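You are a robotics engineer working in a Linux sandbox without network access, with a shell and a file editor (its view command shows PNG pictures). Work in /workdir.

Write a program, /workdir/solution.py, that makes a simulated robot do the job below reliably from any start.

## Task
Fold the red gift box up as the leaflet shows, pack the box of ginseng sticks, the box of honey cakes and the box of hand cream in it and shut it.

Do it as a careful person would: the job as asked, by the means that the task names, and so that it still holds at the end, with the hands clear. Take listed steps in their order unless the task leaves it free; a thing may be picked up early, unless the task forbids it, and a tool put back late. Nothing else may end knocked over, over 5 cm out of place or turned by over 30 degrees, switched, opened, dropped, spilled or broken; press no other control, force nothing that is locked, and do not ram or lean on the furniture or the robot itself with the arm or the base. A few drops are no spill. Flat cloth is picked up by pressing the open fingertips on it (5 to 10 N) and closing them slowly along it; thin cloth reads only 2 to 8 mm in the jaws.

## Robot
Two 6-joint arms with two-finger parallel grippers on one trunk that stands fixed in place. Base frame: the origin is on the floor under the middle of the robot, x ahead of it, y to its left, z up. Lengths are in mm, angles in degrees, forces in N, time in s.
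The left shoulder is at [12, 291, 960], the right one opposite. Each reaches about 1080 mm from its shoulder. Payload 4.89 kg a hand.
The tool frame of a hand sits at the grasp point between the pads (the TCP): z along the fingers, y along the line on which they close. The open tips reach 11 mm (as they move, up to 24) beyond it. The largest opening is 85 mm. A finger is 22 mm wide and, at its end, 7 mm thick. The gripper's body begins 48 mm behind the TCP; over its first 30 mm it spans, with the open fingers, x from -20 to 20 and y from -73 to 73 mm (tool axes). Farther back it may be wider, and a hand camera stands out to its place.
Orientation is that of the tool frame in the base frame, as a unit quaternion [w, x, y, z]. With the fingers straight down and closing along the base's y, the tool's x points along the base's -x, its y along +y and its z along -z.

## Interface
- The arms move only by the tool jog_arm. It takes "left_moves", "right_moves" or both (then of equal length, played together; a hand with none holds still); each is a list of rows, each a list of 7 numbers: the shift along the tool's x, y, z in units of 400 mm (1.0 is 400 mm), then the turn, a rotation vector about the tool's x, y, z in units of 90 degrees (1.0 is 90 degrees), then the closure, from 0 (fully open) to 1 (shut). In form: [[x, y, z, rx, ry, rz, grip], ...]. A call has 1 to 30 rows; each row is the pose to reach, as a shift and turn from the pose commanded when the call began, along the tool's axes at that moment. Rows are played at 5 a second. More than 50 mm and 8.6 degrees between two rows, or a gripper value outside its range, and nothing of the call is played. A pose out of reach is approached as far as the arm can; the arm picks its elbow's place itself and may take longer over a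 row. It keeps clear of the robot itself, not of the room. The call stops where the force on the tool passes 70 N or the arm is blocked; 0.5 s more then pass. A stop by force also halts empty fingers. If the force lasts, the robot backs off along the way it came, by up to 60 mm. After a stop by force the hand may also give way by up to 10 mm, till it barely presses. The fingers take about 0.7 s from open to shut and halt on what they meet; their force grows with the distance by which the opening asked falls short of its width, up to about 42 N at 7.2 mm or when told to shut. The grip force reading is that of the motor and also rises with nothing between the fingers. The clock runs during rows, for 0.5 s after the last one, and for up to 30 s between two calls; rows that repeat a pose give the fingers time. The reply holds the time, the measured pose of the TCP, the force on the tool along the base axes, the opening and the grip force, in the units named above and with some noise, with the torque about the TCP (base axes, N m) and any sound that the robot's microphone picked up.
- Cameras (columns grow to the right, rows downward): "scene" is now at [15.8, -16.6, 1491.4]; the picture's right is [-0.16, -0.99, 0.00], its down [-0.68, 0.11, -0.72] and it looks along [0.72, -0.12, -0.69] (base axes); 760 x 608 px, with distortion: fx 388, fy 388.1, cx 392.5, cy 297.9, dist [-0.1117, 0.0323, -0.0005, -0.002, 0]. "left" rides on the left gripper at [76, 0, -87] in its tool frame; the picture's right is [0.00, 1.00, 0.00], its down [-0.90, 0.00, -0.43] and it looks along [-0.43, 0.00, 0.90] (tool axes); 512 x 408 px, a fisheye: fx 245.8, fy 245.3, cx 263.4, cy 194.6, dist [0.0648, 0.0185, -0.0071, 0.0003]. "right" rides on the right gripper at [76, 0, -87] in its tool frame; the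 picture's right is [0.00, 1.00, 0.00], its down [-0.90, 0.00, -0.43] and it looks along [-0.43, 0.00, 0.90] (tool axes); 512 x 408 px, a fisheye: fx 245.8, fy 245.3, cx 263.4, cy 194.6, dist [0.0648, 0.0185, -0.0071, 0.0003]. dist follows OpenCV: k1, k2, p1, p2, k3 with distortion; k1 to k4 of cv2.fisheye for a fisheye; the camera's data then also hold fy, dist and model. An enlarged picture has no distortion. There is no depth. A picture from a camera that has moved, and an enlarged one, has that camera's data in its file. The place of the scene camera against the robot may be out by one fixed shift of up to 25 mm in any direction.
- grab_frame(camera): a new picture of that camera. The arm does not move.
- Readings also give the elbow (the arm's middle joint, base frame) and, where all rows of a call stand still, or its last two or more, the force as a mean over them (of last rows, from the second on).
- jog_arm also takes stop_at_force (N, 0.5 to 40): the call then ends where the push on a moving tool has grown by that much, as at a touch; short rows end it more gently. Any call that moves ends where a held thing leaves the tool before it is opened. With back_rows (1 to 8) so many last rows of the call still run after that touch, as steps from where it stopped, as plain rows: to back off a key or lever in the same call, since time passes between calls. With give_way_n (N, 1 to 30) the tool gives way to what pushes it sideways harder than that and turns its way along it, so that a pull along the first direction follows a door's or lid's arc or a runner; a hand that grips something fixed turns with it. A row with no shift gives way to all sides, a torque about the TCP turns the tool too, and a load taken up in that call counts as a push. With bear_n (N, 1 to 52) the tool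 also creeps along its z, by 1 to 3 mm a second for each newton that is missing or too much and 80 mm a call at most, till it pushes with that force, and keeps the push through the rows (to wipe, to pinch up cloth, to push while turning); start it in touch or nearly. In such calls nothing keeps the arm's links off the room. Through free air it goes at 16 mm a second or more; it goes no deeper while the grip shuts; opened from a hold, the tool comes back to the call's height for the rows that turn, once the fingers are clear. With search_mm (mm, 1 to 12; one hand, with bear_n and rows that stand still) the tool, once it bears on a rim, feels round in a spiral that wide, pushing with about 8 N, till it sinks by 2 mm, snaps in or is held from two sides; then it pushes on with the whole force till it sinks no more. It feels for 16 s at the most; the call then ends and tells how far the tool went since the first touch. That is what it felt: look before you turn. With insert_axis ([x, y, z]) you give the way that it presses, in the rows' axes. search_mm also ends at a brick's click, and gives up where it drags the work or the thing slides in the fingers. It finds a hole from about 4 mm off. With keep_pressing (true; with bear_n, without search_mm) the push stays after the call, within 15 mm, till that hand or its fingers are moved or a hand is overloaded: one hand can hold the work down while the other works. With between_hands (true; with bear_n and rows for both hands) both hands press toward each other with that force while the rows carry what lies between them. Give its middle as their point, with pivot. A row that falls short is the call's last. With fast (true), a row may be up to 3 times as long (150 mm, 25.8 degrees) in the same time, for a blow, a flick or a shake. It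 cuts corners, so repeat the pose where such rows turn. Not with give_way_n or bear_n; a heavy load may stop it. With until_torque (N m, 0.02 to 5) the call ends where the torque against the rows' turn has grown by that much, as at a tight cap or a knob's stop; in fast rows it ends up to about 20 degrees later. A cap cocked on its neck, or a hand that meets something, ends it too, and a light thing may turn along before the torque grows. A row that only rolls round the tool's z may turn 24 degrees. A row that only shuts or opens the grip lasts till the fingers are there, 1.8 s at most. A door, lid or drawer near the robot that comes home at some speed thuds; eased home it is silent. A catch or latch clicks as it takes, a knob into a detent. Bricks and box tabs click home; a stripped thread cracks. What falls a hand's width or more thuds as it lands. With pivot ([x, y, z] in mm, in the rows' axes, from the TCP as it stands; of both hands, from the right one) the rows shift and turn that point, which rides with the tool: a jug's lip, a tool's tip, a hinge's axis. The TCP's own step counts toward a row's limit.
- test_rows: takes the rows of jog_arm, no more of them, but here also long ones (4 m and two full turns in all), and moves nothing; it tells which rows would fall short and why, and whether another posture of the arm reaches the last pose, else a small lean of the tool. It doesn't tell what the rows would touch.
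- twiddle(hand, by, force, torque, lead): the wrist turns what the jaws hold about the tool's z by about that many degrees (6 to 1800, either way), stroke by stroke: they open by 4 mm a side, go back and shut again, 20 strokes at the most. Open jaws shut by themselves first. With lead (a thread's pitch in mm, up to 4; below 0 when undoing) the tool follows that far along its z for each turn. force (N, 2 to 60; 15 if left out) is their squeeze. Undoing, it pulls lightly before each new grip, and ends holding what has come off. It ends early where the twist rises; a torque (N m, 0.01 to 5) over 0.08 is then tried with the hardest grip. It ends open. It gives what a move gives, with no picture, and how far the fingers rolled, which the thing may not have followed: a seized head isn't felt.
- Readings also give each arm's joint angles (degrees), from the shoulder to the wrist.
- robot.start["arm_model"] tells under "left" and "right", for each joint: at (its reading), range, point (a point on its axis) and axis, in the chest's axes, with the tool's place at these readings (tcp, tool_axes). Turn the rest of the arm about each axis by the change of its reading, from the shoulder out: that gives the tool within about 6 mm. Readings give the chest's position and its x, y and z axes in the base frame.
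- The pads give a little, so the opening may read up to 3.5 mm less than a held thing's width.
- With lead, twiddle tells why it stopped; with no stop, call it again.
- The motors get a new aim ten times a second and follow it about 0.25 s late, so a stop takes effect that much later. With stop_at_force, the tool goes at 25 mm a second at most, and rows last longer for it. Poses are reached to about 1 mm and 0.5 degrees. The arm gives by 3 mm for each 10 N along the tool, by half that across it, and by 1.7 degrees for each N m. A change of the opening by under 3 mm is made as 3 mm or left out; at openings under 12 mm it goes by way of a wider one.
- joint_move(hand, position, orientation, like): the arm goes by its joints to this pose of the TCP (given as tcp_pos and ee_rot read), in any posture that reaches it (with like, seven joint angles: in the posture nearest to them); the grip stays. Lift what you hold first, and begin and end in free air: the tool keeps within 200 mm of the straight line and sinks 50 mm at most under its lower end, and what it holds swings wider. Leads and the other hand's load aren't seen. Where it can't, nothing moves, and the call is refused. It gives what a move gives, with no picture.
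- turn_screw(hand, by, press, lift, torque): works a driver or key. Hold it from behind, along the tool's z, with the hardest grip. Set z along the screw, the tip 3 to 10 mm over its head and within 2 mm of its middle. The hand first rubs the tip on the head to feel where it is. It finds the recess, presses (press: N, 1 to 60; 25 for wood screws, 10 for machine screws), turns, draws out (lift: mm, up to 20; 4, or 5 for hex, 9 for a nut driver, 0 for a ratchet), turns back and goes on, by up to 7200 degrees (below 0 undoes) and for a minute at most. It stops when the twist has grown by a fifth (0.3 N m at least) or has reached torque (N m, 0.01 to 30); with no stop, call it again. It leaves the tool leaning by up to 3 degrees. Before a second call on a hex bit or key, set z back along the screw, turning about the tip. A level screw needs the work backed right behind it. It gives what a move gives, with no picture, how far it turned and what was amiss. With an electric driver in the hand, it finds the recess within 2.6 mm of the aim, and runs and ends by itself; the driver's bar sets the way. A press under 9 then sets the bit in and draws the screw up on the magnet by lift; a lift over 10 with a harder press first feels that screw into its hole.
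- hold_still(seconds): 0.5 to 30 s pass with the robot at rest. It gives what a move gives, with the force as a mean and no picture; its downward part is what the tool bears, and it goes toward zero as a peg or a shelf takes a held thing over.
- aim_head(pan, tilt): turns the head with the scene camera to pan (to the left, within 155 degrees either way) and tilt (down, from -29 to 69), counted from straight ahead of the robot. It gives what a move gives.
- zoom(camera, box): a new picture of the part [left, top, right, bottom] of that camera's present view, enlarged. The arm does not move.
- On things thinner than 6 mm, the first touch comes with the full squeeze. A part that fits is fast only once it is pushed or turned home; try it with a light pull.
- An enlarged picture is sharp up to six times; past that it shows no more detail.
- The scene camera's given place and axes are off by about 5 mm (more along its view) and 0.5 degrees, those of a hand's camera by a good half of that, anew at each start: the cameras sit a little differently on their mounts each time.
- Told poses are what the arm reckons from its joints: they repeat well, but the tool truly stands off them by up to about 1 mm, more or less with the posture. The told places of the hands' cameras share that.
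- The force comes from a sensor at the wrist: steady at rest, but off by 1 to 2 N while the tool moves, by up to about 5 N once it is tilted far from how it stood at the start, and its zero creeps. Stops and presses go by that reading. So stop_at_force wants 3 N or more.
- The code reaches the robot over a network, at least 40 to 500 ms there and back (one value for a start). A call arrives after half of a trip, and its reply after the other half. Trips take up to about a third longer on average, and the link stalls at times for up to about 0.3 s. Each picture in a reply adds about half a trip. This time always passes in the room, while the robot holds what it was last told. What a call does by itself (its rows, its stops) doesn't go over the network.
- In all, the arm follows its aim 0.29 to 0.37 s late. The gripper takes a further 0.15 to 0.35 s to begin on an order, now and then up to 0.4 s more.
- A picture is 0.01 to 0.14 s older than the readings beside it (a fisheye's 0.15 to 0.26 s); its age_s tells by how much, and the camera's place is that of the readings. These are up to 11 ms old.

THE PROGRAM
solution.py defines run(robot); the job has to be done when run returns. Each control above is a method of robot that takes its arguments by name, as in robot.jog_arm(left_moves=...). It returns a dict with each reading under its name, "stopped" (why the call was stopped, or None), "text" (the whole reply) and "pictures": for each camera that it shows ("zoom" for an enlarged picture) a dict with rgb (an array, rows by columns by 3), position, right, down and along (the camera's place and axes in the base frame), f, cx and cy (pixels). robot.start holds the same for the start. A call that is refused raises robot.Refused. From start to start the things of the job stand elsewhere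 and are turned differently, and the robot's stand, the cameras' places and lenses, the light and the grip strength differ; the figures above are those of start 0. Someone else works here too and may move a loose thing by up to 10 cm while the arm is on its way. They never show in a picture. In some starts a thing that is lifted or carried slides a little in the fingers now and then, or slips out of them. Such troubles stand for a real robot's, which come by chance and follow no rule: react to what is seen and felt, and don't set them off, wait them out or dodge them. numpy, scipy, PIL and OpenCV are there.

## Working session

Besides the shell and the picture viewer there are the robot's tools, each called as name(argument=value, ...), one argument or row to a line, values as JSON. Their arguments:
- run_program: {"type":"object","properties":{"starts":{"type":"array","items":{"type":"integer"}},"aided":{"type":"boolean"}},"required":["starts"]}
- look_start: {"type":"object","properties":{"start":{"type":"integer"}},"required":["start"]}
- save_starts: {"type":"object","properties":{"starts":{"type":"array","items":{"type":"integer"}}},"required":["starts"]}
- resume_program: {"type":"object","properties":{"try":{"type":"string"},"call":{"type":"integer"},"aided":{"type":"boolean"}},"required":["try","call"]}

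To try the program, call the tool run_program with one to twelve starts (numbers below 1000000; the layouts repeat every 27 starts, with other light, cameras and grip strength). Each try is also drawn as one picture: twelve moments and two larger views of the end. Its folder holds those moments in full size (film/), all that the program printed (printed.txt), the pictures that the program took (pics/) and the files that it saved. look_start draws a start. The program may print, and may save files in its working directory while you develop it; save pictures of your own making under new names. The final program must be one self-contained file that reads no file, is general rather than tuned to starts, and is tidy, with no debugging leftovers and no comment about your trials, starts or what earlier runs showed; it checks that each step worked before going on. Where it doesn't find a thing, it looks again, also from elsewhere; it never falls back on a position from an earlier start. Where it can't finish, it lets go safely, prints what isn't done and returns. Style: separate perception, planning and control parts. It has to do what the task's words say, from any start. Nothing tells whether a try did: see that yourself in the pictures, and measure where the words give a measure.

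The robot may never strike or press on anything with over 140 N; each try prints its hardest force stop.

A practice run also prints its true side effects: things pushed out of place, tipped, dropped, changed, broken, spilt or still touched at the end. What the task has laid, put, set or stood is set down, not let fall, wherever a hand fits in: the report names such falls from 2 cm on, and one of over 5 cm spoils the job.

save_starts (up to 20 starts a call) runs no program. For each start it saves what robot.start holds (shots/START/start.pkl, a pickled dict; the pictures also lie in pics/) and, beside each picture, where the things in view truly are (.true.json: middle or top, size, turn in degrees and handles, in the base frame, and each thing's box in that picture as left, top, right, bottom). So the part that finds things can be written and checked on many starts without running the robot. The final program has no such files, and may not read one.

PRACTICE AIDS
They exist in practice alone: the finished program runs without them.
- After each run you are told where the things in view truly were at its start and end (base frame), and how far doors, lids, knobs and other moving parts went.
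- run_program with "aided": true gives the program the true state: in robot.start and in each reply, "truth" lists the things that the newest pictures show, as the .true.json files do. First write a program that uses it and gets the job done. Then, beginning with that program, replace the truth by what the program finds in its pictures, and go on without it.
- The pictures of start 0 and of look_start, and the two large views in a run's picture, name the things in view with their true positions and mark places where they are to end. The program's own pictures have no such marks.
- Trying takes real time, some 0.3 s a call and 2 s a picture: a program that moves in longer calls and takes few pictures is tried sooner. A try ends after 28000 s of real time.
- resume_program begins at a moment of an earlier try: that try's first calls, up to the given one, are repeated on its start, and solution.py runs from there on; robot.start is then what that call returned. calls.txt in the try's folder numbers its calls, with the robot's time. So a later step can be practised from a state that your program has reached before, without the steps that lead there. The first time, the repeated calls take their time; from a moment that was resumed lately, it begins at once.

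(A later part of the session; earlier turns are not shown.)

```bash
cd /workdir && cat src/a_model.py src/b_see.py
```

```text
"""Folds the red gift box, packs the three small boxes in it and shuts it.

The box frame lies on the table under the middle of the box's floor: x runs along the long
side to the right, y towards the lid, z up. Lengths are in mm, angles in degrees, forces in N.
A fold angle is 0 on the flat blank and 90 on the finished box.
"""
import re
from dataclasses import dataclass, field, replace
from functools import partial
from typing import NamedTuple

import cv2
import numpy as np
from scipy.spatial.transform import Rotation


# ======================================================================================
# Geometry, and the things of the job
# ======================================================================================

def vec(*values):
    return np.array(values, float)


def sind(degrees):
    return np.sin(np.radians(degrees))


def cosd(degrees):
    return np.cos(np.radians(degrees))


def unit(v):
    return v / np.linalg.norm(v, axis=-1, keepdims=True)


def wrap(degrees):
    return (degrees + 180) % 360 - 180


def turn(axis, degrees):
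    return cv2.Rodrigues(np.radians(degrees) * np.asarray(axis, float))[0]


def direction(degrees):
    return vec(cosd(degrees), sind(degrees), 0)


class Mishap(Exception):
    """Something didn't go as planned; the step has to be begun again or given up."""


X, Y, Z = np.eye(3)
LEFT, RIGHT = -1, 1
FRONT, BACK = -1, 1
SIDE = {LEFT: "left", RIGHT: "right"}
WALL = {FRONT: "front", BACK: "back"}

CARD = 3.0          # thickness
WALL_Y = 59.0       # hinges of the front and back walls
EAR_X = 95.0        # hinges of the ears
SIDE_X = 98.3       # hinges of the outer side walls
WING_X = 87.0       # hinges of the lid's wings
RIM_Z = 76.5        # the lid's hinge on the finished box
LID_LENGTH = 114.4


class Panel(NamedTuple):
    """A convex piece of the blank. Each corner comes with the kind of the edge that starts there:
    "c" is cut, "f" is a fold and "-" is not straight enough to be measured."""
    parent: str
    hinge: tuple
    axis: np.ndarray
    corners: list
    edges: str


def blank_panels():
    def oblong(x, y0, y1):
        return [(-x, y0), (x, y0), (x, y1), (-x, y1)]

    flap = [(81, 248.4), (81, 299), (78.6, 308), (72, 314.6), (63, 317)]
    panels = {
        "floor": Panel("", (0, 0), X, oblong(SIDE_X, -WALL_Y, WALL_Y), "ffff"),
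        "front": Panel("floor", (0, -WALL_Y), -X, [(96, -59), (-96, -59), (-96, -134.5), (-12, -134.5),
                                                   (12, -134.5), (96, -134.5)], "ffc-cf"),
        "back": Panel("floor", (0, WALL_Y), X, oblong(96, WALL_Y, 134), "ffff"),
        "lid": Panel("back", (0, 134), X, oblong(WING_X, 134, 248.4), "ffff"),
        "flap": Panel("lid", (0, 248.4), X, flap + [(-x, y) for x, y in flap[::-1]], "cccccccccf"),
    }
    ear = [(95, 62), (146, 62.5), (149, 66), (149, 117), (125, 130.5), (95, 132)]
    wing = [(87, 138), (98, 139), (120, 149), (140, 168), (152, 187), (152, 219), (87, 243)]
    outer = [(SIDE_X, -60.5), (173.3, -60.5), (173.3, 60.5), (SIDE_X, 60.5)]
    strip = [(173.3, -57), (180.1, -57), (180.1, 57), (173.3, 57)]
    inner = [(180.1, -57), (254, -53), (254, -17), (254, 17), (254, 53), (180.1, 57)]
    for side, name in SIDE.items():
        parts = [("front ear", "front", EAR_X, [(x, -y) for x, y in ear], "c-cccf"),
                 ("back ear", "back", EAR_X, ear, "c-cccf"),
                 ("wing", "lid", WING_X, wing, "ccccccf"),
                 ("outer", "floor", SIDE_X, outer, "cfcf"),
                 ("strip", f"{name} outer", 173.3, strip, "----"),
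                 ("inner", f"{name} strip", 180.1, inner, "c-c-cf")]
        for part, parent, x, corners, edges in parts:
            panels[f"{name} {part}"] = Panel(parent, (side * x, 0), -side * Y,
                                             [(side * a, b) for a, b in corners], edges)
    return panels


PANELS = blank_panels()


@dataclass
class Box:
    """Where the gift box is in the base frame, and how far its panels are folded."""
    origin: np.ndarray
    yaw: float
    folds: dict = field(default_factory=lambda: dict.fromkeys(PANELS, 0.0))

    @property
    def axes(self):
        return turn(Z, self.yaw)

    def to_base(self, points):
        return self.origin + np.asarray(points, float) @ self.axes.T

    def from_base(self, points):
        return (points - self.origin) @ self.axes

    def folded(self, folds):
        return replace(self, folds={**self.folds, **folds})

    def placements(self):
        """Rotations and shifts that take each panel from the flat blank to the base frame."""
        placed = {"": (self.axes, self.origin)}
        for name, panel in PANELS.items():
            rotation, shift = placed[panel.parent]
            hinge = vec(*panel.hinge, CARD / 2)
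            fold = turn(panel.axis, self.folds[name])
            placed[name] = rotation @ fold, shift + rotation @ (hinge - fold @ hinge)
        return tuple(np.array([placed[name][k] for name in PANELS]) for k in (0, 1))


class Good(NamedTuple):
    name: str
    length: float
    width: float
    tone: tuple     # see TONES


class Spot(NamedTuple):
    """Where a good lies: the middle of its top face and the direction of its length."""
    middle: np.ndarray
    heading: float


GOODS = [Good("box of ginseng sticks", 125, 54, (0.03, -0.52, -0.1)),
         Good("box of honey cakes", 110, 52, (-0.19, 0.27, 0.25)),
         Good("box of hand cream", 120, 42, (-0.47, 0.13, 0.0))]
GOOD_HEIGHT = 17.0
TRAY_FLOOR = 4.0
ROUGH_TABLE_HEIGHT = 725.0      # only to start the search; the cameras and the fingers measure it


# ======================================================================================
# Perception
# ======================================================================================

CAMERAS = ("scene", "left", "right")
CARD_REDNESS = 0.105
HAND_MOUNT_SPREAD = dict.fromkeys(SIDE.values(), [3, 3, 5, 0.4, 0.4, 0.4])


class View:
    """A picture with its camera. `mount` is the camera's error: a shift and a turn in its own axes."""

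    def __init__(self, camera, picture, mount):
        self.camera, self.picture = camera, picture
        self.told_axes = unit(np.array([picture[k] for k in ("right", "down", "along")], float))
        self.position, self.axes = self.placed(mount)
        self.rgb = cv2.GaussianBlur(np.asarray(picture["rgb"], np.float32), (0, 0), 0.6)

    def placed(self, mount):
        position = self.picture["position"] + mount[:3] @ self.told_axes
        return position, cv2.Rodrigues(np.radians(mount[3:]))[0] @ self.told_axes

    def project(self, points):
        x, y, z = np.moveaxis((points - self.position) @ self.axes.T, -1, 0)
        data, k = self.picture, self.picture.get("dist")
        if data.get("model") == "fisheye":
            radius = np.maximum(np.hypot(x, y), 1e-9)
            angle = np.arctan2(radius, z)
            seen = angle < 1.15
            scale = angle * np.polyval([*k[::-1], 1], angle ** 2) / radius
            x, y = x * scale, y * scale
        else:
            x, y = x / np.maximum(z, 1), y / np.maximum(z, 1)
            r2 = x * x + y * y
            seen = (z > 1) & (r2 < 2.5)
            if k is not None and len(k):
                scale = np.polyval([k[4], k[1], k[0], 1], r2)
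                x, y = (x * scale + 2 * k[2] * x * y + k[3] * (r2 + 2 * x * x),
                        y * scale + 2 * k[3] * x * y + k[2] * (r2 + 2 * y * y))
        pixels = np.stack([data["cx"] + data["f"] * x, data["cy"] + data.get("fy", data["f"]) * y], -1)
        return np.where(seen[..., None], pixels, -100.0)

    def colours(self, points, image=None):
        """The picture at a two-dimensional array of points; black where they are out of view."""
        pixels = self.project(points).astype(np.float32)
        return cv2.remap(self.rgb if image is None else image, pixels[..., 0], pixels[..., 1], cv2.INTER_LINEAR)


def red_part(rgb):
    """Zero for wood and for grey, and linear in the colour, so blur doesn't shift an edge."""
    return rgb @ np.float32([0.57, -1, 0.43])


def redness(rgb):
    return red_part(rgb) / (rgb.sum(-1) + 30)


def is_card(rgb):
    return redness(rgb) > CARD_REDNESS


def is_wood(rgb):
    r, g, b = np.moveaxis(rgb, -1, 0)
    return (redness(rgb) < 0.07) & (r > 1.25 * b + 12) & (g > 1.12 * b + 6) & (r > 80)


class Outline:
    """Points along the panels' edges and on their faces, as they lie on the flat blank."""

    def __init__(self, spacing=5.0):
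        most = max(len(panel.corners) for panel in PANELS.values())
        self.normals = np.zeros((len(PANELS), most, 2))
        self.offsets = np.ones((len(PANELS), most))
        edges, faces = [], []
        for index, panel in enumerate(PANELS.values()):
            corners = np.array(panel.corners, float)
            for k, (a, b, kind) in enumerate(zip(corners, np.roll(corners, -1, 0), panel.edges)):
                normal = unit(vec(b[1] - a[1], a[0] - b[0]))
                normal *= np.sign(normal @ (a - corners.mean(0)))
                self.normals[index, k], self.offsets[index, k] = normal, normal @ a
                count = 0 if kind == "-" else int(np.linalg.norm(b - a) / spacing)
                edges += [(index, kind == "c", *(a + (b - a) * (j + 1) / (count + 1) + normal * (kind == "f")), *normal)
                          for j in range(count)]
            low, high = corners.min(0) + 10, corners.max(0) - 5
            faces += [(index, x, y, CARD / 2) for x in np.arange(low[0], high[0], 26)
                      for y in np.arange(low[1], high[1], 26)
                      if (self.normals[index] @ (x, y) < self.offsets[index]).all()]
        edges, faces = np.array(edges), np.array(faces)
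        self.panel, self.cut = edges[:, 0].astype(int), edges[:, 1] > 0
        self.point, self.outward = edges[:, 2:4], np.pad(edges[:, 4:], ((0, 0), (0, 1)))
        self.face_panel, self.face_point = faces[:, 0].astype(int), faces[:, 1:]

    def cast(self, placements, eye, points):
        """How far from the eye the rays through the points meet card, and whether that is on a face."""
        rotations, shifts = placements
        start = np.einsum("pji,pj->pi", rotations, eye - shifts)
        rays = unit(points - eye) @ rotations
        near = np.where(start[:, 2] > CARD / 2, CARD, 0.0)
        hits = []
        for level in (near, CARD - near):
            reach = (level - start[:, 2])[:, None] / (rays[..., 2] + 1e-12)
            flat = start[:, None, :2] + reach[..., None] * rays[..., :2]
            inside = (flat @ self.normals.transpose(0, 2, 1) <= self.offsets[:, None]).all(-1)
            hits.append(np.where(inside & (reach > 0), reach, np.inf).min(0))
        return np.minimum(*hits), np.isfinite(hits[0]) & (hits[0] <= hits[1])


OUTLINE = Outline()


def place_points(placements, panel, points):
    return np.einsum("nij,nj->ni", placements[0][panel], points) + placements[1][panel]


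class Edges:
    """The points of the box's edges at which a view should show red giving way to another colour."""

    def __init__(self, view, box):
        placements = rotations, shifts = box.placements()
        panel, cut = OUTLINE.panel, OUTLINE.cut
        face = rotations[panel, :, 2]
        upper = ((view.position - shifts[panel]) * face).sum(1) > CARD / 2
        flat = np.c_[OUTLINE.point, CARD * upper]
        point = place_points(placements, panel, flat)
        outward = np.einsum("nij,nj->ni", rotations[panel], OUTLINE.outward)
        along, ray = np.cross(face, outward), unit(point - view.position)
        across = unit(np.cross(ray, along))
        across *= np.sign((across * outward).sum(1))[:, None]
        distance = np.linalg.norm(point - view.position, axis=1)
        pixel = np.maximum(distance / view.picture["f"], 0.6)
        steps = np.stack([-1.2 - 1.5 * pixel, 0.3 + 0.2 * pixel, 1.3 * pixel, 4 + 2 * pixel])
        reach, on_face = (a.reshape(4, -1) for a in OUTLINE.cast(
            placements, view.position, (point + steps[..., None] * across).reshape(-1, 3)))
        bare = np.isinf(reach[2:]).all(0)
        keep = ((abs((face * ray).sum(1)) > 0.2) & on_face[0] & (abs(reach[0] - distance) < 5 - 5 * steps[0])
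                & (bare | cut & ~on_face[1] & ~on_face[2] & (reach[1:3] > distance - 3).all(0)))
        self.view = view
        self.panel, self.flat, self.point, self.along, self.across, self.pixel, self.bare = (
            a[keep] for a in (panel, flat, point, along, across, pixel, bare))

    def shifts(self, reach):
        """How far outward of each point the nearest such edge lies in the picture; nan for none within reach."""
        if not len(self.point):
            return np.zeros(0)
        reach = np.broadcast_to(reach, self.pixel.shape)
        half = int((2 * reach / self.pixel).max()) + 12
        offsets = np.arange(-half, half + 1) * self.pixel[:, None] / 2
        rgb = self.view.colours(self.point[:, None] + offsets[..., None] * self.across[:, None])
        red, share, light = red_part(rgb), redness(rgb), rgb.sum(-1)

        def at(values, steps):
            return np.roll(values, -steps, 1)

        drop = at(red, -2) - at(red, 2)
        inside = at(share, -4)
        outside = np.min([at(share, k) for k in range(1, 6)], 0)
        gripper = (at(share, 11) < 0.07) & (at(light, 11) < 0.8 * at(light, -4))
        found = ((drop >= at(drop, -1)) & (drop > at(drop, 1)) & (drop > 0.22 * at(red, -4)) & ~gripper
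                 & (inside > CARD_REDNESS) & (outside < 0.65 * inside) & (abs(offsets) <= reach[:, None]))
        best = np.arange(len(drop)), np.where(found, abs(offsets), np.inf).argmin(1)
        before, peak, after = at(drop, -1)[best], drop[best], at(drop, 1)[best]
        fraction = (after - before) / np.maximum(4 * peak - 2 * before - 2 * after, 1e-6)
        return np.where(found.any(1), offsets[best] + fraction * self.pixel / 2, np.nan)

    def weights(self):
        """Points that crowd together in the picture share their vote."""
        rays = self.point - self.view.position
        apart = np.sqrt(np.maximum(2 - 2 * unit(rays) @ unit(rays).T, 0)) * np.linalg.norm(rays, axis=1)
        return 1 / np.maximum(1 - apart / 5, 0).sum(0)

    def contradicted(self):
        """Points with wood where the card should be, or card where there should be none."""
        if not len(self.point):
            return np.zeros(0, bool)
        offsets = (2.5 + 1.5 * self.pixel)[:, None] * vec(-1, 1)
        rgb = self.view.colours(self.point[:, None] + offsets[..., None] * self.across[:, None])
        return is_wood(rgb[:, 0]) | self.bare & is_card(rgb[:, 1])


def support(views, box):
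    """How many edge points the views confirm, and how many they contradict."""
    edges = [Edges(view, box) for view in views]
    return (sum(np.isfinite(e.shifts(1.5 + e.pixel / 2)).sum() for e in edges),
            sum(e.contradicted().sum() for e in edges))


def search_box(view, box, reach, step, turns):
    """The best match of the box's shape to the red in the view, on a grid of places round `box`."""
    evidence = cv2.GaussianBlur(is_card(view.rgb) - 0.7 * is_wood(view.rgb).astype(np.float32), (0, 0), 1.5)
    edges = Edges(view, box)
    faces = box.from_base(place_points(box.placements(), OUTLINE.face_panel, OUTLINE.face_point))
    ring = box.from_base((edges.point + 14 * edges.across)[edges.bare][::4])
    points, signs = np.vstack([faces, ring]), np.r_[np.ones(len(faces)), -np.ones(len(ring))]
    grid = np.arange(-reach, reach + 1, step)
    shifts = np.array([(x, y, 0.0) for x in grid for y in grid])
    scores = np.array([view.colours(replace(box, yaw=box.yaw + t).to_base(points) + shifts[:, None], evidence) @ signs
                       for t in turns])
    t, s = np.unravel_index(scores.argmax(), scores.shape)
    return replace(box, origin=box.origin + shifts[s], yaw=wrap(box.yaw + turns[t]))


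def scan_fold(views, box, name, low, high, step=2.5):
    """The fold angle in a range that explains most edges; where the views can't tell, the one that `box` has."""
    carried = {name}
    for other, panel in PANELS.items():
        if panel.parent in carried:
            carried.add(other)
    moves = np.array([panel in carried for panel in PANELS])
    hinge, axis = vec(*PANELS[name].hinge, 0), PANELS[name].axis

    def score(angle):
        total = -0.1 * min(abs(angle - box.folds[name]), 50)
        for view in views:
            edges = Edges(view, box.folded({name: angle}))
            radius = np.linalg.norm(np.cross(edges.flat - hinge, axis), axis=1)
            slack = 2 + np.radians(step) * radius * moves[edges.panel]
            merit = np.nan_to_num(1 - (edges.shifts(slack) / slack) ** 2) - 0.5 * edges.contradicted()
            total += merit @ edges.weights()
        return total

    return max(np.arange(low, high + step, step), key=score)


def fit_box(views, box, mounts, fold_spread, height_spread=0.0, mount_spread=None, reaches=(10, 5, 3, 2.5)):
    """Robust least squares on the edges. What is given a spread is fitted along with the box's place.
    Returns the box and the cameras' mounts."""
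    mount_spread = mount_spread or {}
    names, cameras = list(fold_spread), list(mount_spread)
    spread = np.concatenate([[30, 30, height_spread + 1e-6, 10], list(fold_spread.values()), *mount_spread.values()])

    def state(p):
        folds = {name: box.folds[name] + d for name, d in zip(names, p[4:])}
        errors = {camera: mounts[camera] + d for camera, d in zip(cameras, p[4 + len(names):].reshape(-1, 6))}
        return Box(box.origin + p[:3], box.yaw + p[3], {**box.folds, **folds}), {**mounts, **errors}

    def residuals(p, matches):
        fitted, errors = state(p)
        placements, parts = fitted.placements(), []
        for view, panel, flat, plane, pixel in matches:
            position, axes = view.placed(errors[view.camera])
            parts.append((((place_points(placements, panel, flat) - position) @ axes.T) * plane).sum(1) / pixel)
        return np.concatenate(parts)

    p = np.zeros(len(spread))
    for reach in reaches:
        fitted, errors = state(p)
        matches = []
        for view in views:
            view.position, view.axes = view.placed(errors[view.camera])
            edges = Edges(view, fitted)
            shifts = edges.shifts(reach)
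            ok = np.isfinite(shifts)
            rays = edges.point[ok] + shifts[ok, None] * edges.across[ok] - view.position
            planes = unit(np.cross(rays, edges.along[ok])) @ view.axes.T
            matches.append((view, edges.panel[ok], edges.flat[ok], planes, np.hypot(edges.pixel[ok], 0.7)))
        error = residuals(p, matches)
        slopes = np.stack([(residuals(p + d, matches) - error) / 0.01 for d in np.eye(len(p)) * 0.01], 1)
        step = np.zeros(len(p))
        for scale in (reach, reach / 2, reach / 4, reach / 4):
            weighted = slopes.T / (1 + ((error + slopes @ step) / scale) ** 2) / 4
            step = -np.linalg.solve(weighted @ slopes + np.diag(spread ** -2.0), weighted @ error + p / spread ** 2)
        p += step
    fitted, errors = state(p)
    for view in views:
        view.position, view.axes = view.placed(errors[view.camera])
    return fitted, errors


# Colours as log(R/G), log(B/G) and log(G), each less that of the table in the same picture.
TONES = {"table": (0, 0, 0), "glare": (-0.08, 0.1, 0.15), "tray": (0.13, -0.15, -0.6), "floor": (0.38, -0.6, -1.5),
         "card": (0.7, 0.25, -1.0), "metal": (-0.15, 0.33, -1.0), "blue": (-0.6, 0.6, -0.2),
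         **{good.name: good.tone for good in GOODS}}


def sort_colours(rgb):
    """The index in TONES of the nearest colour for each pixel."""
    light = np.log(rgb + 4)
    tone = light - light[..., 1:2] * np.float32([1, 0, 1])
    wood = is_wood(rgb)
    if wood.mean() < 0.01:
        return np.zeros(wood.shape, int)
    wood &= light[..., 1] >= np.median(light[wood][:, 1])
    tone = (tone - np.median(tone[wood], 0))[..., [0, 2, 1]]
    return np.argmin([(((tone - known) / (1, 1.2, 4)) ** 2).sum(-1) for known in TONES.values()], 0)


def plane_grid(middle, reach, step):
    x, y = np.meshgrid(*[np.arange(-reach, reach + step, step)] * 2)
    return middle + np.stack([x, y, 0 * x], -1)


def find_good(view, good, middle, reach):
    """The spot of the patch that best has the good's colour and size, on the level of `middle`; or None."""
    step = max(reach / 200, 1.0)
    points = plane_grid(middle, reach, step)
    mask = np.uint8(sort_colours(view.colours(points)) == list(TONES).index(good.name))
    for operation, size in ((cv2.MORPH_OPEN, 3), (cv2.MORPH_CLOSE, 14), (cv2.MORPH_OPEN, 10)):
        brush = cv2.getStructuringElement(cv2.MORPH_ELLIPSE, (int(size / step) | 1,) * 2)
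        mask = cv2.morphologyEx(mask, operation, brush)
    best, least = None, 0.3 + reach / 2500
    for contour in cv2.findContours(mask, cv2.RETR_EXTERNAL, cv2.CHAIN_APPROX_NONE)[0]:
        centre, size, angle = cv2.minAreaRect(contour)
        heading = angle if size[0] > size[1] else angle + 90
        centre = points[0, 0] + step * vec(*centre, 0)
        eye = view.position - centre
        flank = eye * (1, 1, 0) * GOOD_HEIGHT / (eye[2] + GOOD_HEIGHT)
        expected = vec(good.length, good.width) + abs(flank @ turn(Z, heading))[:2]
        misfit = (abs(step * (vec(max(size), min(size)) + 1) - expected).sum() / 100
                  + 1 - cv2.contourArea(cv2.convexHull(contour)) / max(size[0] * size[1], 1))
        if misfit < least:
            best, least = Spot(centre - flank / 2, heading), misfit
    return best


def table_share(view, middle, points):
    """For each point, the share of its surroundings that shows table top or card."""
    grid = plane_grid(middle, 300, 5)
    solid = np.isin(sort_colours(view.colours(grid)), [list(TONES).index(k) for k in ("table", "glare", "card")])
    return [solid[np.linalg.norm(grid - point, axis=-1) < 50].mean() for point in points]


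class Eyes:
    """Takes the pictures, and keeps the cameras' errors as measured on the flat blank."""

    def __init__(self, robot):
        self.robot = robot
        self.mounts = {camera: np.zeros(6) for camera in CAMERAS}
        self.calibrated = False
        self.scene = None

    def view(self, camera):
        picture = self.robot.grab_frame(camera=camera)["pictures"][camera]
        if camera == "scene":
            self.scene = picture
        return View(camera, picture, self.mounts[camera])

    def aim(self, point):
        x, y, z = point - self.scene["position"]
        self.robot.aim_head(pan=np.degrees(np.arctan2(y, x)), tilt=np.degrees(np.arctan2(-z, np.hypot(x, y))))
        return self.view("scene")

    def close_up(self, points):
        """An enlarged part of the scene camera's view that holds the points."""
        pixels = View("scene", self.scene, self.mounts["scene"]).project(np.reshape(points, (-1, 3)))
        size = vec(*np.shape(self.scene["rgb"])[1::-1])
        low, high = pixels.min(0) - 15, pixels.max(0) + 15
        half = size / 2 * np.clip(((high - low) / size).max(), 1 / 6, 1)
        centre = np.clip((low + high) / 2, half, size - half)
        reply = self.robot.zoom(camera="scene", box=[int(round(v)) for v in (*(centre - half), *(centre + half))])
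        return View("scene", reply["pictures"]["zoom"], self.mounts["scene"])

    def box_views(self, box):
        views = [self.view(camera) for camera in SIDE.values()]
        corners = place_points(box.placements(), OUTLINE.panel, np.pad(OUTLINE.point, ((0, 0), (0, 1))))
        return views + [self.close_up(corners)] if self.calibrated else views

    def find_blank(self, expected):
        """The rough place of the flat blank, from the head; it turns if the blank isn't in view."""
        for offset in (None, 0, -350, 350):
            view = self.view("scene") if offset is None else self.aim(expected + offset * Y)
            box = search_box(view, Box(expected, 0), 350, 25, np.arange(-180, 180, 10))
            box = search_box(view, box, 24, 6, np.arange(-8, 9, 2))
            faces = place_points(box.placements(), OUTLINE.face_panel, OUTLINE.face_point)
            if is_card(view.colours(faces[None])).mean() > 0.55:
                return box, view
        raise Mishap("the flat blank is nowhere to be seen")

    def calibrate(self, box, views):
        """Fits the errors of all cameras to the flat blank, seen by the hands from several sides."""
        box, self.mounts = fit_box(views, box, self.mounts, {}, 0, HAND_MOUNT_SPREAD)
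        scene = self.close_up(plane_grid(box.to_base(vec(0, 90, 0)), 240, 240))
        apparent = search_box(scene, search_box(scene, box, 72, 6, [-2, 0, 2]), 6, 2, [-1, 0, 1])
        self.mounts["scene"] = self.mounts["scene"] + np.r_[scene.told_axes @ (box.origin - apparent.origin), 0, 0, 0]
        spread = {**dict.fromkeys(SIDE.values(), [2, 2, 2, 0.3, 0.3, 0.3]), "scene": [20, 20, 20, 0.6, 0.6, 0.6]}
        box, self.mounts = fit_box(views + [scene], box, self.mounts, {}, 0, spread)
        self.calibrated = True
        return box

    def track(self, box, doubts):
        """The box as it is now. `doubts` gives a range for each fold that may be far from what `box` has."""
        views = self.box_views(box)
        spread = {name: 3 if abs(angle) > 5 else 1 for name, angle in box.folds.items() if name != "floor"}
        unknown = (0, {}) if self.calibrated else (3, HAND_MOUNT_SPREAD)
        for start in (box, *views[::-1]):
            if isinstance(start, View):
                start = search_box(start, box, 132, 12, np.arange(-32, 33, 4))
                start = search_box(views[-1], start, 12, 3, np.arange(-4, 5, 2)) if self.calibrated else start
            found = fit_box(views, start, self.mounts, spread, *unknown)[0]
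            for name, (low, high) in doubts.items():
                found = found.folded({name: scan_fold(views, found, name, low, high)})
            if doubts:
                found = fit_box(views, found, self.mounts, spread, *unknown, reaches=(4, 2.5))[0]
            confirmed, contradicted = support(views, found)
            if confirmed > 60 + 5 * contradicted:
                return found
        raise Mishap("the gift box can't be made out")

    def spot_from_head(self, good, middle, reach):
        spot = find_good(self.close_up(plane_grid(middle, reach * 0.8, reach * 0.8)), good, middle, reach)
        return spot and (find_good(self.close_up(plane_grid(spot.middle, 120, 120)), good, spot.middle, 160) or spot)

    def spot_from_hand(self, hand, good, middle):
        return find_good(self.view(SIDE[hand]), good, middle, 200)

    def sees_in_box(self, good, box, height):
        """Whether the good's colour fills a fair part of its top's area inside the box."""
        view = self.close_up(plane_grid(box.origin + 40 * Z, 150, 150))
        points = plane_grid(height * Z, 200, 2)
        mine = sort_colours(view.colours(box.to_base(points))) == list(TONES).index(good.name)
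        inside = (abs(points[..., 0]) < 92) & (abs(points[..., 1]) < WALL_Y)
        return 4 * (mine & inside).sum() > 0.3 * good.length * good.width
```

```bash
cd /workdir && cat src/c_plan.py src/d_control.py
```

```text
# ======================================================================================
# Planning: the poses of the hands, in the box frame
# ======================================================================================

FULL_GAP = 85.0
PAD_HALF_WIDTH, PAD_THICKNESS = 11.0, 7.0
WORKPLACE = vec(585, 60, 0)     # here both arms reach the box from all sides
WORKPLACE_YAW = -90.0
TURNING_PLACE = vec(570, 5, 0)


class Pose(NamedTuple):
    """The point between the ends of the fingertips, the tool's axes as columns, and the opening."""
    tip: np.ndarray
    axes: np.ndarray
    gap: float

    @property
    def tcp(self):
        return self.tip - self.axes[:, 2] * tip_reach(self.gap)

    def at(self, x, y, z):
        return self._replace(tip=vec(x, y, z))

    def level(self, z):
        return self.at(*self.tip[:2], z)

    def moved(self, x=0.0, y=0.0, z=0.0):
        return self._replace(tip=self.tip + (x, y, z))

    def backed(self, distance):
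        return self._replace(tip=self.tip - distance * self.axes[:, 2])

    def opened(self, gap):
        return self._replace(gap=gap)

    def in_base(self, frame):
        return Pose(frame.to_base(self.tip), frame.axes @ self.axes, self.gap)

    def in_frame(self, frame):
        return Pose(frame.from_base(self.tip), frame.axes.T @ self.axes, self.gap)


def tip_reach(gap):
    """How far the fingertips stand beyond the TCP."""
    return np.sqrt(57.5 ** 2 - (gap / 2 - 5.7) ** 2) - 33


def upright(heading, lean=0.0, towards=0.0):
    """Fingers down with the camera on the side `heading`; the wrist leans to the side `towards`."""
    return turn(direction(towards + 90), lean) @ turn(Z, heading) @ np.diag([1.0, -1, -1])


def slanted(lean, towards):
    return sind(lean) * direction(towards) + cosd(lean) * Z


def aimed(shaft, closing, camera):
    """Tool axes from the line from tip to wrist, the rough closing line and the rough side of the camera."""
    z = -unit(np.asarray(shaft, float))
    y = unit(closing - z * (z @ closing))
    y *= np.sign(np.cross(y, z) @ camera)
    return np.stack([np.cross(y, z), y, z], 1)


def pad_at(point, axes, gap, outward):
    """Open fingers; the end of the pad that lies towards `outward` is at the point."""
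    return Pose(point - axes[:, 1] * np.sign(axes[:, 1] @ outward) * gap / 2, axes, gap)


def end_at(point, normal, axes):
    """Shut fingers; their end touches a plane through the point from the side of its normal."""
    margin = PAD_THICKNESS * abs(normal @ axes[:, 1]) + PAD_HALF_WIDTH * abs(normal @ axes[:, 0])
    return Pose(point + normal * margin, axes, 0.0)


def standing_at(point, axes, gap):
    """The lowest corner of the fingertips is level with the point."""
    drop = PAD_HALF_WIDTH * abs(axes[2, 0]) + (gap / 2 + PAD_THICKNESS) * abs(axes[2, 1])
    return Pose(point + drop * Z, axes, gap)


def arc(pose_at, start, end, step):
    return [pose_at(angle) for angle in np.linspace(start, end, int(np.ceil(abs(end - start) / step)) + 1)[1:]]


def outward_of(side):
    return 90 - 90 * side


def watch_pose(hand):
    """Beside the box, with the camera on it and the arm out of the head's view."""
    return Pose(vec(hand * 270, -40, 165), upright(-90, 30, outward_of(hand)), 50.0)


def overview_pose(hand):
    return Pose(vec(hand * 120, 0, 150), upright(-90), 0.0)


def calibration_pose(hand):
    return Pose(vec(hand * 130, 90, 170), upright(45 if hand == RIGHT else -200), FULL_GAP)


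class Arm:
    """The kinematics of one arm, to tell what it reaches."""

    def __init__(self, model, chest):
        moving = [k for k, (low, high) in enumerate(model["range"]) if high > low]
        self.rest, self.limits, self.points, self.axes = (
            np.array(model[key], float)[moving] for key in ("at", "range", "point", "axis"))
        self.points, self.axes = self.points + chest, unit(self.axes)
        self.tcp, self.tool = np.add(model["tcp"], chest), np.transpose(model["tool_axes"])

    def forward(self, joints):
        rotation, shift, points, axes = np.eye(3), np.zeros(3), [], []
        for point, axis, angle in zip(self.points, self.axes, joints - self.rest):
            points.append(rotation @ point + shift)
            axes.append(rotation @ axis)
            swing = turn(axis, angle)
            rotation, shift = rotation @ swing, rotation @ (point - swing @ point) + shift
        return rotation @ self.tcp + shift, rotation @ self.tool, np.array(points), np.array(axes)

    def reaches(self, pose, margin=12.0):
        """Whether the arm gets to a pose in the base frame, and could still stretch by the margin."""
        goal = pose.tcp + margin * unit((pose.tcp - self.points[0]) * (1, 1, 0))
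        joints = self.rest.copy()
        for _ in range(60):
            tcp, tool, points, axes = self.forward(joints)
            error = np.r_[goal - tcp, 300 * cv2.Rodrigues(pose.axes @ tool.T)[0].ravel()]
            if np.linalg.norm(error) < 1:
                return True
            jacobian = np.vstack([np.cross(axes, tcp - points).T, 300 * axes.T])
            step = np.degrees(jacobian.T @ np.linalg.solve(jacobian @ jacobian.T + 25 * np.eye(6), error))
            joints = np.clip(joints + step * min(1, 15 / abs(step).max()), *(self.limits + (4, -4)).T)
        return False


# --- Sliding the blank: a shut hand stands in each of two opposite corners of its outline.

def cage_pose(hand, diagonal, height, slack=1.0):
    return Pose(vec(hand * (156 + slack), hand * diagonal * (71.5 + slack), height), upright(-90), 0.0)


def slide_way(box):
    """The blank's places on its way to the workplace; it turns where the lid has room to swing."""
    floor = box.origin * Z
    stations = [(box.origin, box.yaw), (TURNING_PLACE + floor, box.yaw),
                (TURNING_PLACE + floor, min(box.yaw, -65)), (WORKPLACE + floor, WORKPLACE_YAW)]
    if np.linalg.norm(box.origin - stations[-1][0]) < 50 and box.yaw < -70:
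        del stations[1:3]
    way = []
    for (here, yaw), (there, next_yaw) in zip(stations, stations[1:]):
        count = int(max(np.linalg.norm(there - here) / 6, abs(next_yaw - yaw) / 1.8)) + 1
        way += [Box(here + (there - here) * k / count, yaw + (next_yaw - yaw) * k / count) for k in range(1, count + 1)]
    return way


# --- Holding the box while the other hand folds.

class Hold(NamedTuple):
    """Open fingertips that press the card on the table, and the height at which the hand comes over."""
    hand: int
    pose: Pose
    force: float
    clearance: float


class Pinch(NamedTuple):
    """Fingers round a finished side wall."""
    hand: int
    pose: Pose


def hold_at(hand, x, y, axes, gap, force, clearance):
    return Hold(hand, standing_at(vec(x, y, CARD), axes, gap), force, clearance)


HOLD_FOR_CREASE = hold_at(LEFT, 15, 20, upright(-90, 22, 110), 85, 30, 80)
HOLD_TO_TIP = hold_at(LEFT, -20, -112, upright(-90), 60, 12, 80)
HOLD_FOR_LID = hold_at(LEFT, 5, 0, upright(-90, 24, -120), 85, 25, 60)
HOLD_FOR_FRONT = hold_at(LEFT, -50, 29, upright(-90), 70, 28, 40)
HOLD_FOR_BACK = hold_at(LEFT, -195, 0, upright(180, 15, 180), 85, 28, 130)
HOLD_ASTRIDE = {hand: hold_at(hand, hand * 92, -2, turn(X, 6) @ upright(-90, 1.5, outward_of(-hand)), 54, 30, 130)
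                for hand in SIDE}
PINCH = {hand: Pinch(hand, Pose(vec(hand * 95, -27, 60), upright(-90, 20, -90), 34.0)) for hand in SIDE}


# --- Front and back walls with their ears. A crease keeps about six tenths of the angle at which
# it is held for some seconds, so each is bent well past the square.

def wall_inward(wall, angle):
    return vec(0, -wall * sind(angle), cosd(angle))


def wall_point(wall, angle, radius, inward=0.0, x=0.0):
    return (vec(x, wall * (WALL_Y + radius * cosd(angle)), CARD / 2 + radius * sind(angle))
            + inward * wall_inward(wall, angle))


def front_edge_pose(angle, squeeze):
    """A pad pressed on the front wall's edge, which it lifts by friction."""
    return pad_at(wall_point(FRONT, angle, 75.5 - squeeze, -1.2, 26), upright(0, 7, -90), 36, -Y)


def under_wing_pose(angle):
    """A finger under the lid's right wing, which raises the lid and the back wall together."""
    radius, gap = np.interp(angle, [90, 125], [138, 100]), np.interp(angle, [110, 145], [50, 35])
    lean = np.interp(angle, [2.5, 6, 10, 15, 40, 90, 160], [55, 65, 73, 77, 74, 65, 63])
    x = np.interp(angle, [2.5, 6, 10, 15], [128, 122, 110, 97])
    inward = wall_inward(BACK, angle)
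    axes = aimed(slanted(lean, 0), inward, vec(cosd(lean) * sind(angle), -cosd(angle), -sind(lean) * sind(angle)))
    return pad_at(wall_point(BACK, angle, radius, -CARD / 2, x), axes, gap, -inward)


def front_push_pose(angle, gap=30.0):
    shaft = slanted(np.interp(angle, [35, 90, 150, 170], [54, 42, 30, 28]),
                    np.interp(angle, [35, 90, 150], [-52, -50, -52]))
    axes = aimed(shaft, wall_inward(FRONT, min(angle, 75)), X)
    corner = PAD_HALF_WIDTH * abs(axes[:, 0] @ wall_inward(FRONT, angle)) * (angle > 30)
    return pad_at(wall_point(FRONT, angle, 62, -CARD / 2 - corner, 62), axes, gap, -Y - Z)


def front_release_pose(angle):
    return front_push_pose(angle, np.interp(angle, [90, 120], [55, 30]))


def back_push_pose(angle):
    def between(*values):
        return np.interp(angle, [40, 90, 105, 120, 136, 172], values)

    outward, up = -wall_inward(BACK, angle), vec(0, cosd(angle), sind(angle))
    steepness, sweep = between(0, 4, 14, 28, 46, 72), between(38, 28, 30, 33, 36, 20)
    shaft = cosd(steepness) * (cosd(sweep) * X + sind(sweep) * up) + sind(steepness) * outward
    share = between(0, 0, 0, 0.3, 0.7, 1)
    axes = aimed(shaft, np.cross(shaft, (1 - share) * outward + share * Y), vec(0, -1, 0.3))
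    point = wall_point(BACK, angle, between(125, 125, 118, 98, 62, 62), -CARD / 2, between(122, 118, 84, 70, 62, 50))
    return end_at(point, outward, axes)


def from_side(side, wall, lean, swing):
    return aimed(slanted(lean, swing) * (side, wall, 1), Z, -Y)


def ear_push_pose(side, wall, angle):
    def point(outside):
        return wall_point(wall, 88, 14, 36 * sind(angle) - outside * cosd(angle),
                          side * (EAR_X + 36 * cosd(angle) + outside * sind(angle)))

    axes = from_side(side, wall, 52, np.interp(angle, [0, 90, 130, 165], [8, 4, -8, -21]))
    return end_at(point(CARD / 2), point(1) - point(0), axes)


def wall_push_pose(side, wall, angle):
    return end_at(wall_point(wall, angle, 48, -CARD / 2, side * 80), -wall_inward(wall, angle),
                  from_side(side, wall, 62, 8))


# --- Side walls.

def side_axes(side, lean, forward=6.0):
    return turn(X, forward) @ upright(-90, lean, outward_of(side))


def side_edge_pose(side, angle, squeeze):
    """A pad pressed on the inner wall's edge, which it lifts by friction."""
    radius = 77 - squeeze
    point = vec(side * (177 + radius * cosd(angle) + 1.2 * sind(angle)), 0,
                CARD / 2 + radius * sind(angle) - 1.2 * cosd(angle))
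    return pad_at(point, side_axes(side, 7 + 0.9 * angle, min(0.3 * angle, 6)), 36, side * X)


def side_lift_pose(side, angle):
    """The same pad, now under the inner wall, turning both walls about the outer one's hinge."""
    radius = np.interp(angle, [20, 45], [121, 126])
    point = vec(side * (SIDE_X + radius * cosd(angle)), 0, CARD / 2 + radius * sind(angle))
    return pad_at(point, side_axes(side, np.interp(angle, [45, 100], [45, 25])), 36, side * X)


def inner_wall_point(side, outer, bend, length, outside):
    """A point on the inner wall, which is bent against the outer one at both edges of the strip between them."""
    reach = 75 * direction(outer) + 6.8 * direction(outer + bend / 2) + length * direction(outer + bend)
    x, z, _ = reach + outside * direction(outer + bend - 90)
    return vec(side * (SIDE_X + x), 0, CARD / 2 + z)


def side_raise_pose(side, bend, outer):
    """The back of the inner finger behind both walls."""
    lean = np.interp(outer, [45, 100], [45, 35])
    point = inner_wall_point(side, outer, bend, 46, 0) + PAD_THICKNESS * vec(side * cosd(lean), 0, -sind(lean))
    return pad_at(point, side_axes(side, lean), 70, -side * X)


def side_catch_pose(side, outer):
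    """For an inner wall that is bent over already: the outer finger raises the outer wall."""
    point = vec(side * (SIDE_X + 62 * cosd(outer) + 2 * sind(outer)), 0, CARD / 2 + 62 * sind(outer) - 2 * cosd(outer))
    return pad_at(point, side_axes(side, np.interp(outer, [40, 90], [55, 25])), FULL_GAP, side * X)


def side_tuck_pose(side, bend):
    """The inner finger takes the inner wall over and down; the other one backs the outer wall."""
    lean = np.interp(bend, [30, 60, 90, 110, 150, 180], [33, 25, 20, 17, 6, 0])
    point = inner_wall_point(side, 90, bend, 54, CARD / 2 + PAD_THICKNESS * max(0, cosd(bend + lean)))
    return pad_at(point, side_axes(side, lean), min(70, (SIDE_X + 2 - side * point[0]) / cosd(lean)), -side * X)


def side_seat_pose(side, height, gap, lean=0.0):
    return Pose(vec(side * (95 - lean / 3), 0, height), side_axes(side, lean), gap)


# --- The lid with its wings and its flap.

BESIDE_LID = Pose(vec(-230, -20, 300), upright(180), 36.0)


def wing_push_pose(side, angle):
    """The front finger pushes the wing; from the square on, the other one backs the lid."""
    point = vec(side * (WING_X + 48 * cosd(angle) + 1.5 * sind(angle)),
                WALL_Y - 48 * sind(angle) + 1.5 * cosd(angle) + np.interp(angle, [80, 100], [7, 0]), RIM_Z + 62)
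    swing = np.interp(angle, [0, 70], [20, 0])
    axes = aimed(slanted(60, swing) * (side, 1, 1), direction(swing + 90) * (side, 1, 1), -Z)
    gap = np.interp(angle, [80, 95], [56, WALL_Y + 2.5 - point[1]])
    return pad_at(point + axes[:, 0] * PAD_HALF_WIDTH, axes, gap, -Y)


def along_lid(angle, length, outside=0.0):
    return vec(0, outside * cosd(angle) - length * sind(angle), length * cosd(angle) + outside * sind(angle))


def lid_point(lid, radius, outside=0.0):
    return vec(0, WALL_Y, RIM_Z) + along_lid(lid, radius, outside)


def flap_point(lid, flap, radius, outside=0.0):
    return lid_point(lid, LID_LENGTH) + along_lid(lid + flap, radius, outside)


def fork_pose(flap):
    """The flap lies loosely between the fingers, which turn it like a fork."""
    return Pose(flap_point(0, flap, 34) - 25 * X, upright(180, flap, -90), 7.0)


def flap_push_pose(flap):
    point = flap_point(0, flap, 46, CARD / 2) + Y * np.interp(flap, [75, 90], [7, 0])
    axes = upright(180, np.interp(flap, [70, 110], [0, -14]), -90)
    return pad_at(point, axes, np.interp(flap, [80, 110], [80, 62]), -Y)


def straddle_pose(lid):
    """One finger on the flap and one on the lid keep the flap bent in while the lid comes down."""
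    front, back = flap_point(lid, np.interp(lid, [0, 20], [110, 113]), 46, CARD / 2), lid_point(lid, 72, CARD / 2)
    span = back - front
    return Pose((front + back) / 2, upright(180, np.degrees(np.arctan2(span[2], span[1])), -90), np.linalg.norm(span))


def lid_push_pose(lid):
    """With the flap's end inside the box the front finger lets go, and the other one shuts the lid."""
    start, share = straddle_pose(61), np.interp(lid, [61, 65], [1, 0])
    lean = share * np.degrees(np.arcsin(abs(start.axes[2, 1])))
    return pad_at(lid_point(lid, 72, CARD / 2), upright(180, lean, -90), FULL_GAP + share * (start.gap - FULL_GAP), Y)


# --- The goods. The gripper is too wide to go deep into the box, so it takes a good by its near
# end and sets the far end down first.

GRIP_INSET = 16.0
SQUEEZE = 8.0
LOWEST_TIP = 43.0
STEEPEST_IN_BOX = 22.0
ASIDE = Pose(vec(430, -60, 200), upright(0), 60.0)
GOODS_SEARCH = [vec(370, -370, 0), vec(130, -230, 0)]     # from the workplace, in the base frame


def survey_pose(point):
    """The right hand's camera looks down on the point."""
    return Pose((point - 130 * direction(75)) * (1, 1, 0) + 200 * Z, upright(75, 32, 255), FULL_GAP)


class Grasp(NamedTuple):
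    """The good's middle and heading; the hand's pitch, and its skew and roll against the good."""
    good: Good
    middle: np.ndarray
    heading: float
    pitch: float
    skew: float = 0.0
    roll: float = 0.0

    @property
    def lever(self):
        return self.good.length - GRIP_INSET - 0.2 * abs(self.skew)

    def pose(self, closure=0.0):
        """A skew hand swings the good round its far end as it shuts."""
        line, width = self.heading + self.skew, self.good.width
        far_end = self.middle * (1, 1, 0) + direction(self.heading) * self.good.length / 2
        point = far_end - self.lever * direction(self.heading + closure * self.skew) + (TRAY_FLOOR + 2) * Z
        gap = np.interp(closure, [0, 1], [min(FULL_GAP, width + 22 + 0.6 * abs(self.skew)), width - SQUEEZE])
        return standing_at(point, turn(direction(line), self.roll) @ upright(line, self.pitch, line + 180), gap)

    def hover(self):
        return self.pose().moved(*(90 * Z - 40 * direction(self.heading + self.skew)))


def square_grasp(box, good, spot, pitch):
    return Grasp(good, box.from_base(spot.middle), (spot.heading - box.yaw + 75) % 180 - 75, pitch)


def plan_grasp(arm, box, good, spot):
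    """The plainest grasp within reach: square to the good if possible, else turned towards the arm."""
    grasps = [square_grasp(box, good, spot, pitch) for pitch in range(16, 35, 3)]
    stretch = grasps[0].middle - box.from_base(arm.points[0])
    off_line = wrap(np.degrees(np.arctan2(stretch[1], stretch[0])) - grasps[0].heading)
    grasps += [grasps[0]._replace(pitch=40, skew=share * np.clip(off_line, -35, 35), roll=share * np.clip(off_line, -10, 10))
               for share in np.linspace(0.05, 1, 12)]
    for grasp in grasps:
        if all(arm.reaches(grasp.pose().moved(z=z).in_base(box)) for z in (0, 25)):
            return grasp
    raise Mishap(f"the {good.name} is out of reach")


def release_pose(grasp, layer):
    """The good's far end just over the stack."""
    held, stack = grasp.pose(1), CARD + layer * GOOD_HEIGHT
    over = held.tip[2] - TRAY_FLOOR
    dip = max(np.degrees(np.arcsin(max(0, LOWEST_TIP - stack - over - 4) / grasp.lever)), grasp.pitch - STEEPEST_IN_BOX)
    tip = vec(grasp.good.length / 2 - grasp.lever, -4, stack + 3.3 + over * cosd(dip) + grasp.lever * sind(dip))
    return Pose(tip, turn(X, 5) @ upright(0, grasp.pitch - dip, 180), held.gap)


def carry_way(grasp, release):
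    """Low over the table, round the lid's right wing and over the side wall."""
    def pose(x, y, z, heading, roll=0):
        return Pose(vec(x, y, z), turn(X, roll) @ upright(heading, grasp.pitch, heading + 180), release.gap)

    return [pose(290, 140, 45, 40), pose(245, 30, 60, 35), pose(190, -10, 115, 10, 5),
            pose(release.tip[0] + 30, -10, 115, 0, 5), release.moved(0, -7, 80)]


# ======================================================================================
# Control
# ======================================================================================

ROWS_PER_CALL = 30
SHIFT_UNIT, TURN_UNIT = 400.0, 90.0
STIFFNESS = 3.3     # N/mm along the tool


class Aim(NamedTuple):
    """What a row of jog_arm commands, in the base frame."""
    tcp: np.ndarray
    axes: np.ndarray
    gap: float


def rows_between(start, aims, step):
    """Aims no more than `step` mm and 8 degrees apart, from `start` through the given ones."""
    rows = []
    for aim in aims:
        swing = Rotation.from_matrix(start.axes.T @ aim.axes).as_rotvec()
        count = int(max(np.linalg.norm(aim.tcp - start.tcp) / step, np.degrees(np.linalg.norm(swing)) / 8)) + 1
        for share in np.arange(1, count + 1) / count:
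            rows.append(Aim(start.tcp + share * (aim.tcp - start.tcp),
                            start.axes @ Rotation.from_rotvec(share * swing).as_matrix(),
                            start.gap + share * (aim.gap - start.gap)))
        start = aim
    return rows


def jog_row(start, aim):
    shift = start.axes.T @ (aim.tcp - start.tcp) / SHIFT_UNIT
    swing = Rotation.from_matrix(start.axes.T @ aim.axes).as_rotvec(degrees=True) / TURN_UNIT
    return [float(v) for v in (*shift, *swing, np.clip(1 - aim.gap / FULL_GAP, 0, 1))]


class Arms:
    """Moves the hands through poses given in `frame`, and reads what they feel in that frame."""

    def __init__(self, robot, frame):
        self.robot, self.frame = robot, frame
        self.reading, self.clicks = robot.start, 0
        self.aims = {hand: self.measured(hand, min(self.gap(hand), FULL_GAP)) for hand in SIDE}
        self.unsure = set()     # hands whose commanded pose was lost in a stop

    def read(self, hand, name):
        return np.array(self.reading[f"{SIDE[hand]}_{name}"], float)

    def measured(self, hand, gap):
        axes = Rotation.from_quat(np.roll(self.read(hand, "ee_rot"), -1)).as_matrix()
        return Aim(self.read(hand, "tcp_pos"), axes, gap)

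    def in_frame(self, aim):
        return Pose(aim.tcp + aim.axes[:, 2] * tip_reach(aim.gap), aim.axes, aim.gap).in_frame(self.frame)

    def pose(self, hand):
        return self.in_frame(self.aims[hand])

    def tip(self, hand):
        return self.in_frame(self.measured(hand, self.aims[hand].gap)).tip

    def gap(self, hand):
        return float(self.read(hand, "finger_gap"))

    def force(self, hand):
        return self.read(hand, "contact_force") @ self.frame.axes

    def is_loaded(self, hand):
        return np.linalg.norm(self.force(hand)) > 3.5

    def take(self, reply):
        self.reading = reply
        self.clicks += sum(line.count("click") for line in reply["text"].splitlines() if line.startswith("heard"))

    def wait(self, seconds):
        self.take(self.robot.hold_still(seconds=seconds))

    def go(self, hand, *poses, **options):
        return self.go_together({hand: poses}, **options)

    def go_together(self, ways, step=40.0, limit=None):
        """Returns False if the push grew by `limit` on the way. Any other hindrance is a mishap."""
        ways = {hand: [Aim(pose.tcp, pose.axes, pose.gap) for pose in (p.in_base(self.frame) for p in way)]
                for hand, way in ways.items()}
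        while any(ways.values()):
            self.recover_aims()
            ways = {hand: rows_between(self.aims[hand], way, step) for hand, way in ways.items() if way}
            resting = {hand: [aim] for hand, aim in self.aims.items() if hand not in ways and self.is_loaded(hand)}
            count = min(max(map(len, ways.values())), ROWS_PER_CALL)
            played, stop = self.play({hand: (way + way[-1:] * count)[:count] for hand, way in ways.items()}, limit)
            touched = "as much as was asked" in stop
            if stop and not touched and "left the tool" not in stop:
                raise Mishap(stop)
            if stop and resting:
                self.play(resting)
            if touched:
                return False
            ways = {hand: way[min(played, len(way) - bool(stop)):] for hand, way in ways.items()}
        return True

    def play(self, rows, limit=None):
        """One call of jog_arm. Returns how many rows were played, and why it stopped if it did.
        A stop makes the robot forget what both hands were aiming at."""
        moves = {f"{SIDE[hand]}_moves": [jog_row(self.aims[hand], aim) for aim in aims] for hand, aims in rows.items()}
        self.take(self.robot.jog_arm(**moves, **({"stop_at_force": limit} if limit else {})))
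        shortfall = re.search(r"\w+ hand out of reach.*", self.reading["text"])
        stop = self.reading["stopped"] or (shortfall[0] if shortfall else "")
        row = re.search(r"row (\d+)", stop)
        played = int(row[1]) if row else max(map(len, rows.values()))
        self.aims.update({hand: aims[played - 1] for hand, aims in rows.items()})
        if stop:
            self.aims = {hand: self.measured(hand, aim.gap) for hand, aim in self.aims.items()}
            self.unsure = set(SIDE)
        return played, stop

    def recover_aims(self):
        """A hand at rest in free air stands where it is commanded."""
        if not all(map(self.is_loaded, self.unsure)):
            self.wait(0.5)
            for hand in [hand for hand in self.unsure if not self.is_loaded(hand)]:
                self.aims[hand] = self.measured(hand, self.aims[hand].gap)
                self.unsure.remove(hand)

    def set_gap(self, hand, gap):
        self.go(hand, *[self.pose(hand).opened(gap)] * 4)

    def press(self, hand, contact, force):
        """Bears down with the force where the fingers are expected to touch at the pose `contact`."""
        zero = self.force(hand)
        self.go(hand, contact.moved(z=6))
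        pose = contact.moved(z=-force / 3.6)
        for _ in range(4):
            self.go(hand, pose, step=3)
            excess = self.force(hand) - zero - force * Z
            if np.linalg.norm(excess) < 0.12 * force + 1:
                break
            pose = pose.moved(*(excess / STIFFNESS))

    def land(self, poses, force):
        """Lowers the hands till each bears on the table with about that force.
        Returns for each the height at which it begins to touch, and the force reading in free air."""
        self.go_together({hand: [pose.level(7)] for hand, pose in poses.items()})
        zeros = {hand: self.force(hand) for hand in poses}
        heights = dict.fromkeys(poses, 2.0)
        for _ in range(8):
            self.go_together({hand: [pose.level(heights[hand])] for hand, pose in poses.items()}, step=3)
            loads = {hand: (self.force(hand) - zeros[hand])[2] for hand in poses}
            touch = {hand: heights[hand] + loads[hand] / STIFFNESS for hand in poses}
            if all(abs(load - force) < 1.2 for load in loads.values()):
                return touch, zeros
            heights = {hand: touch[hand] - (1.8 if loads[hand] < 0.8 else force / STIFFNESS) for hand in poses}
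        raise Mishap("the fingers find no table")

    def bear_on_edge(self, hand, pose_at, force, outward):
        """Presses a pad on an edge of the flat card. Returns the squeeze that gives the force."""
        clear = pose_at(0, -8)
        self.go(hand, clear.moved(z=100))
        touch, zeros = self.land({hand: clear}, 3.5)
        lift, squeeze = touch[hand] - 3 / STIFFNESS - clear.tip[2], force / 2.5
        for _ in range(6):
            self.go(hand, pose_at(0, squeeze).moved(z=lift), step=3)
            missing = force - (self.force(hand) - zeros[hand]) @ outward
            if missing < 1:
                return squeeze
            squeeze += min(4, missing / 1.6)
        raise Mishap("the pad finds no edge")
```

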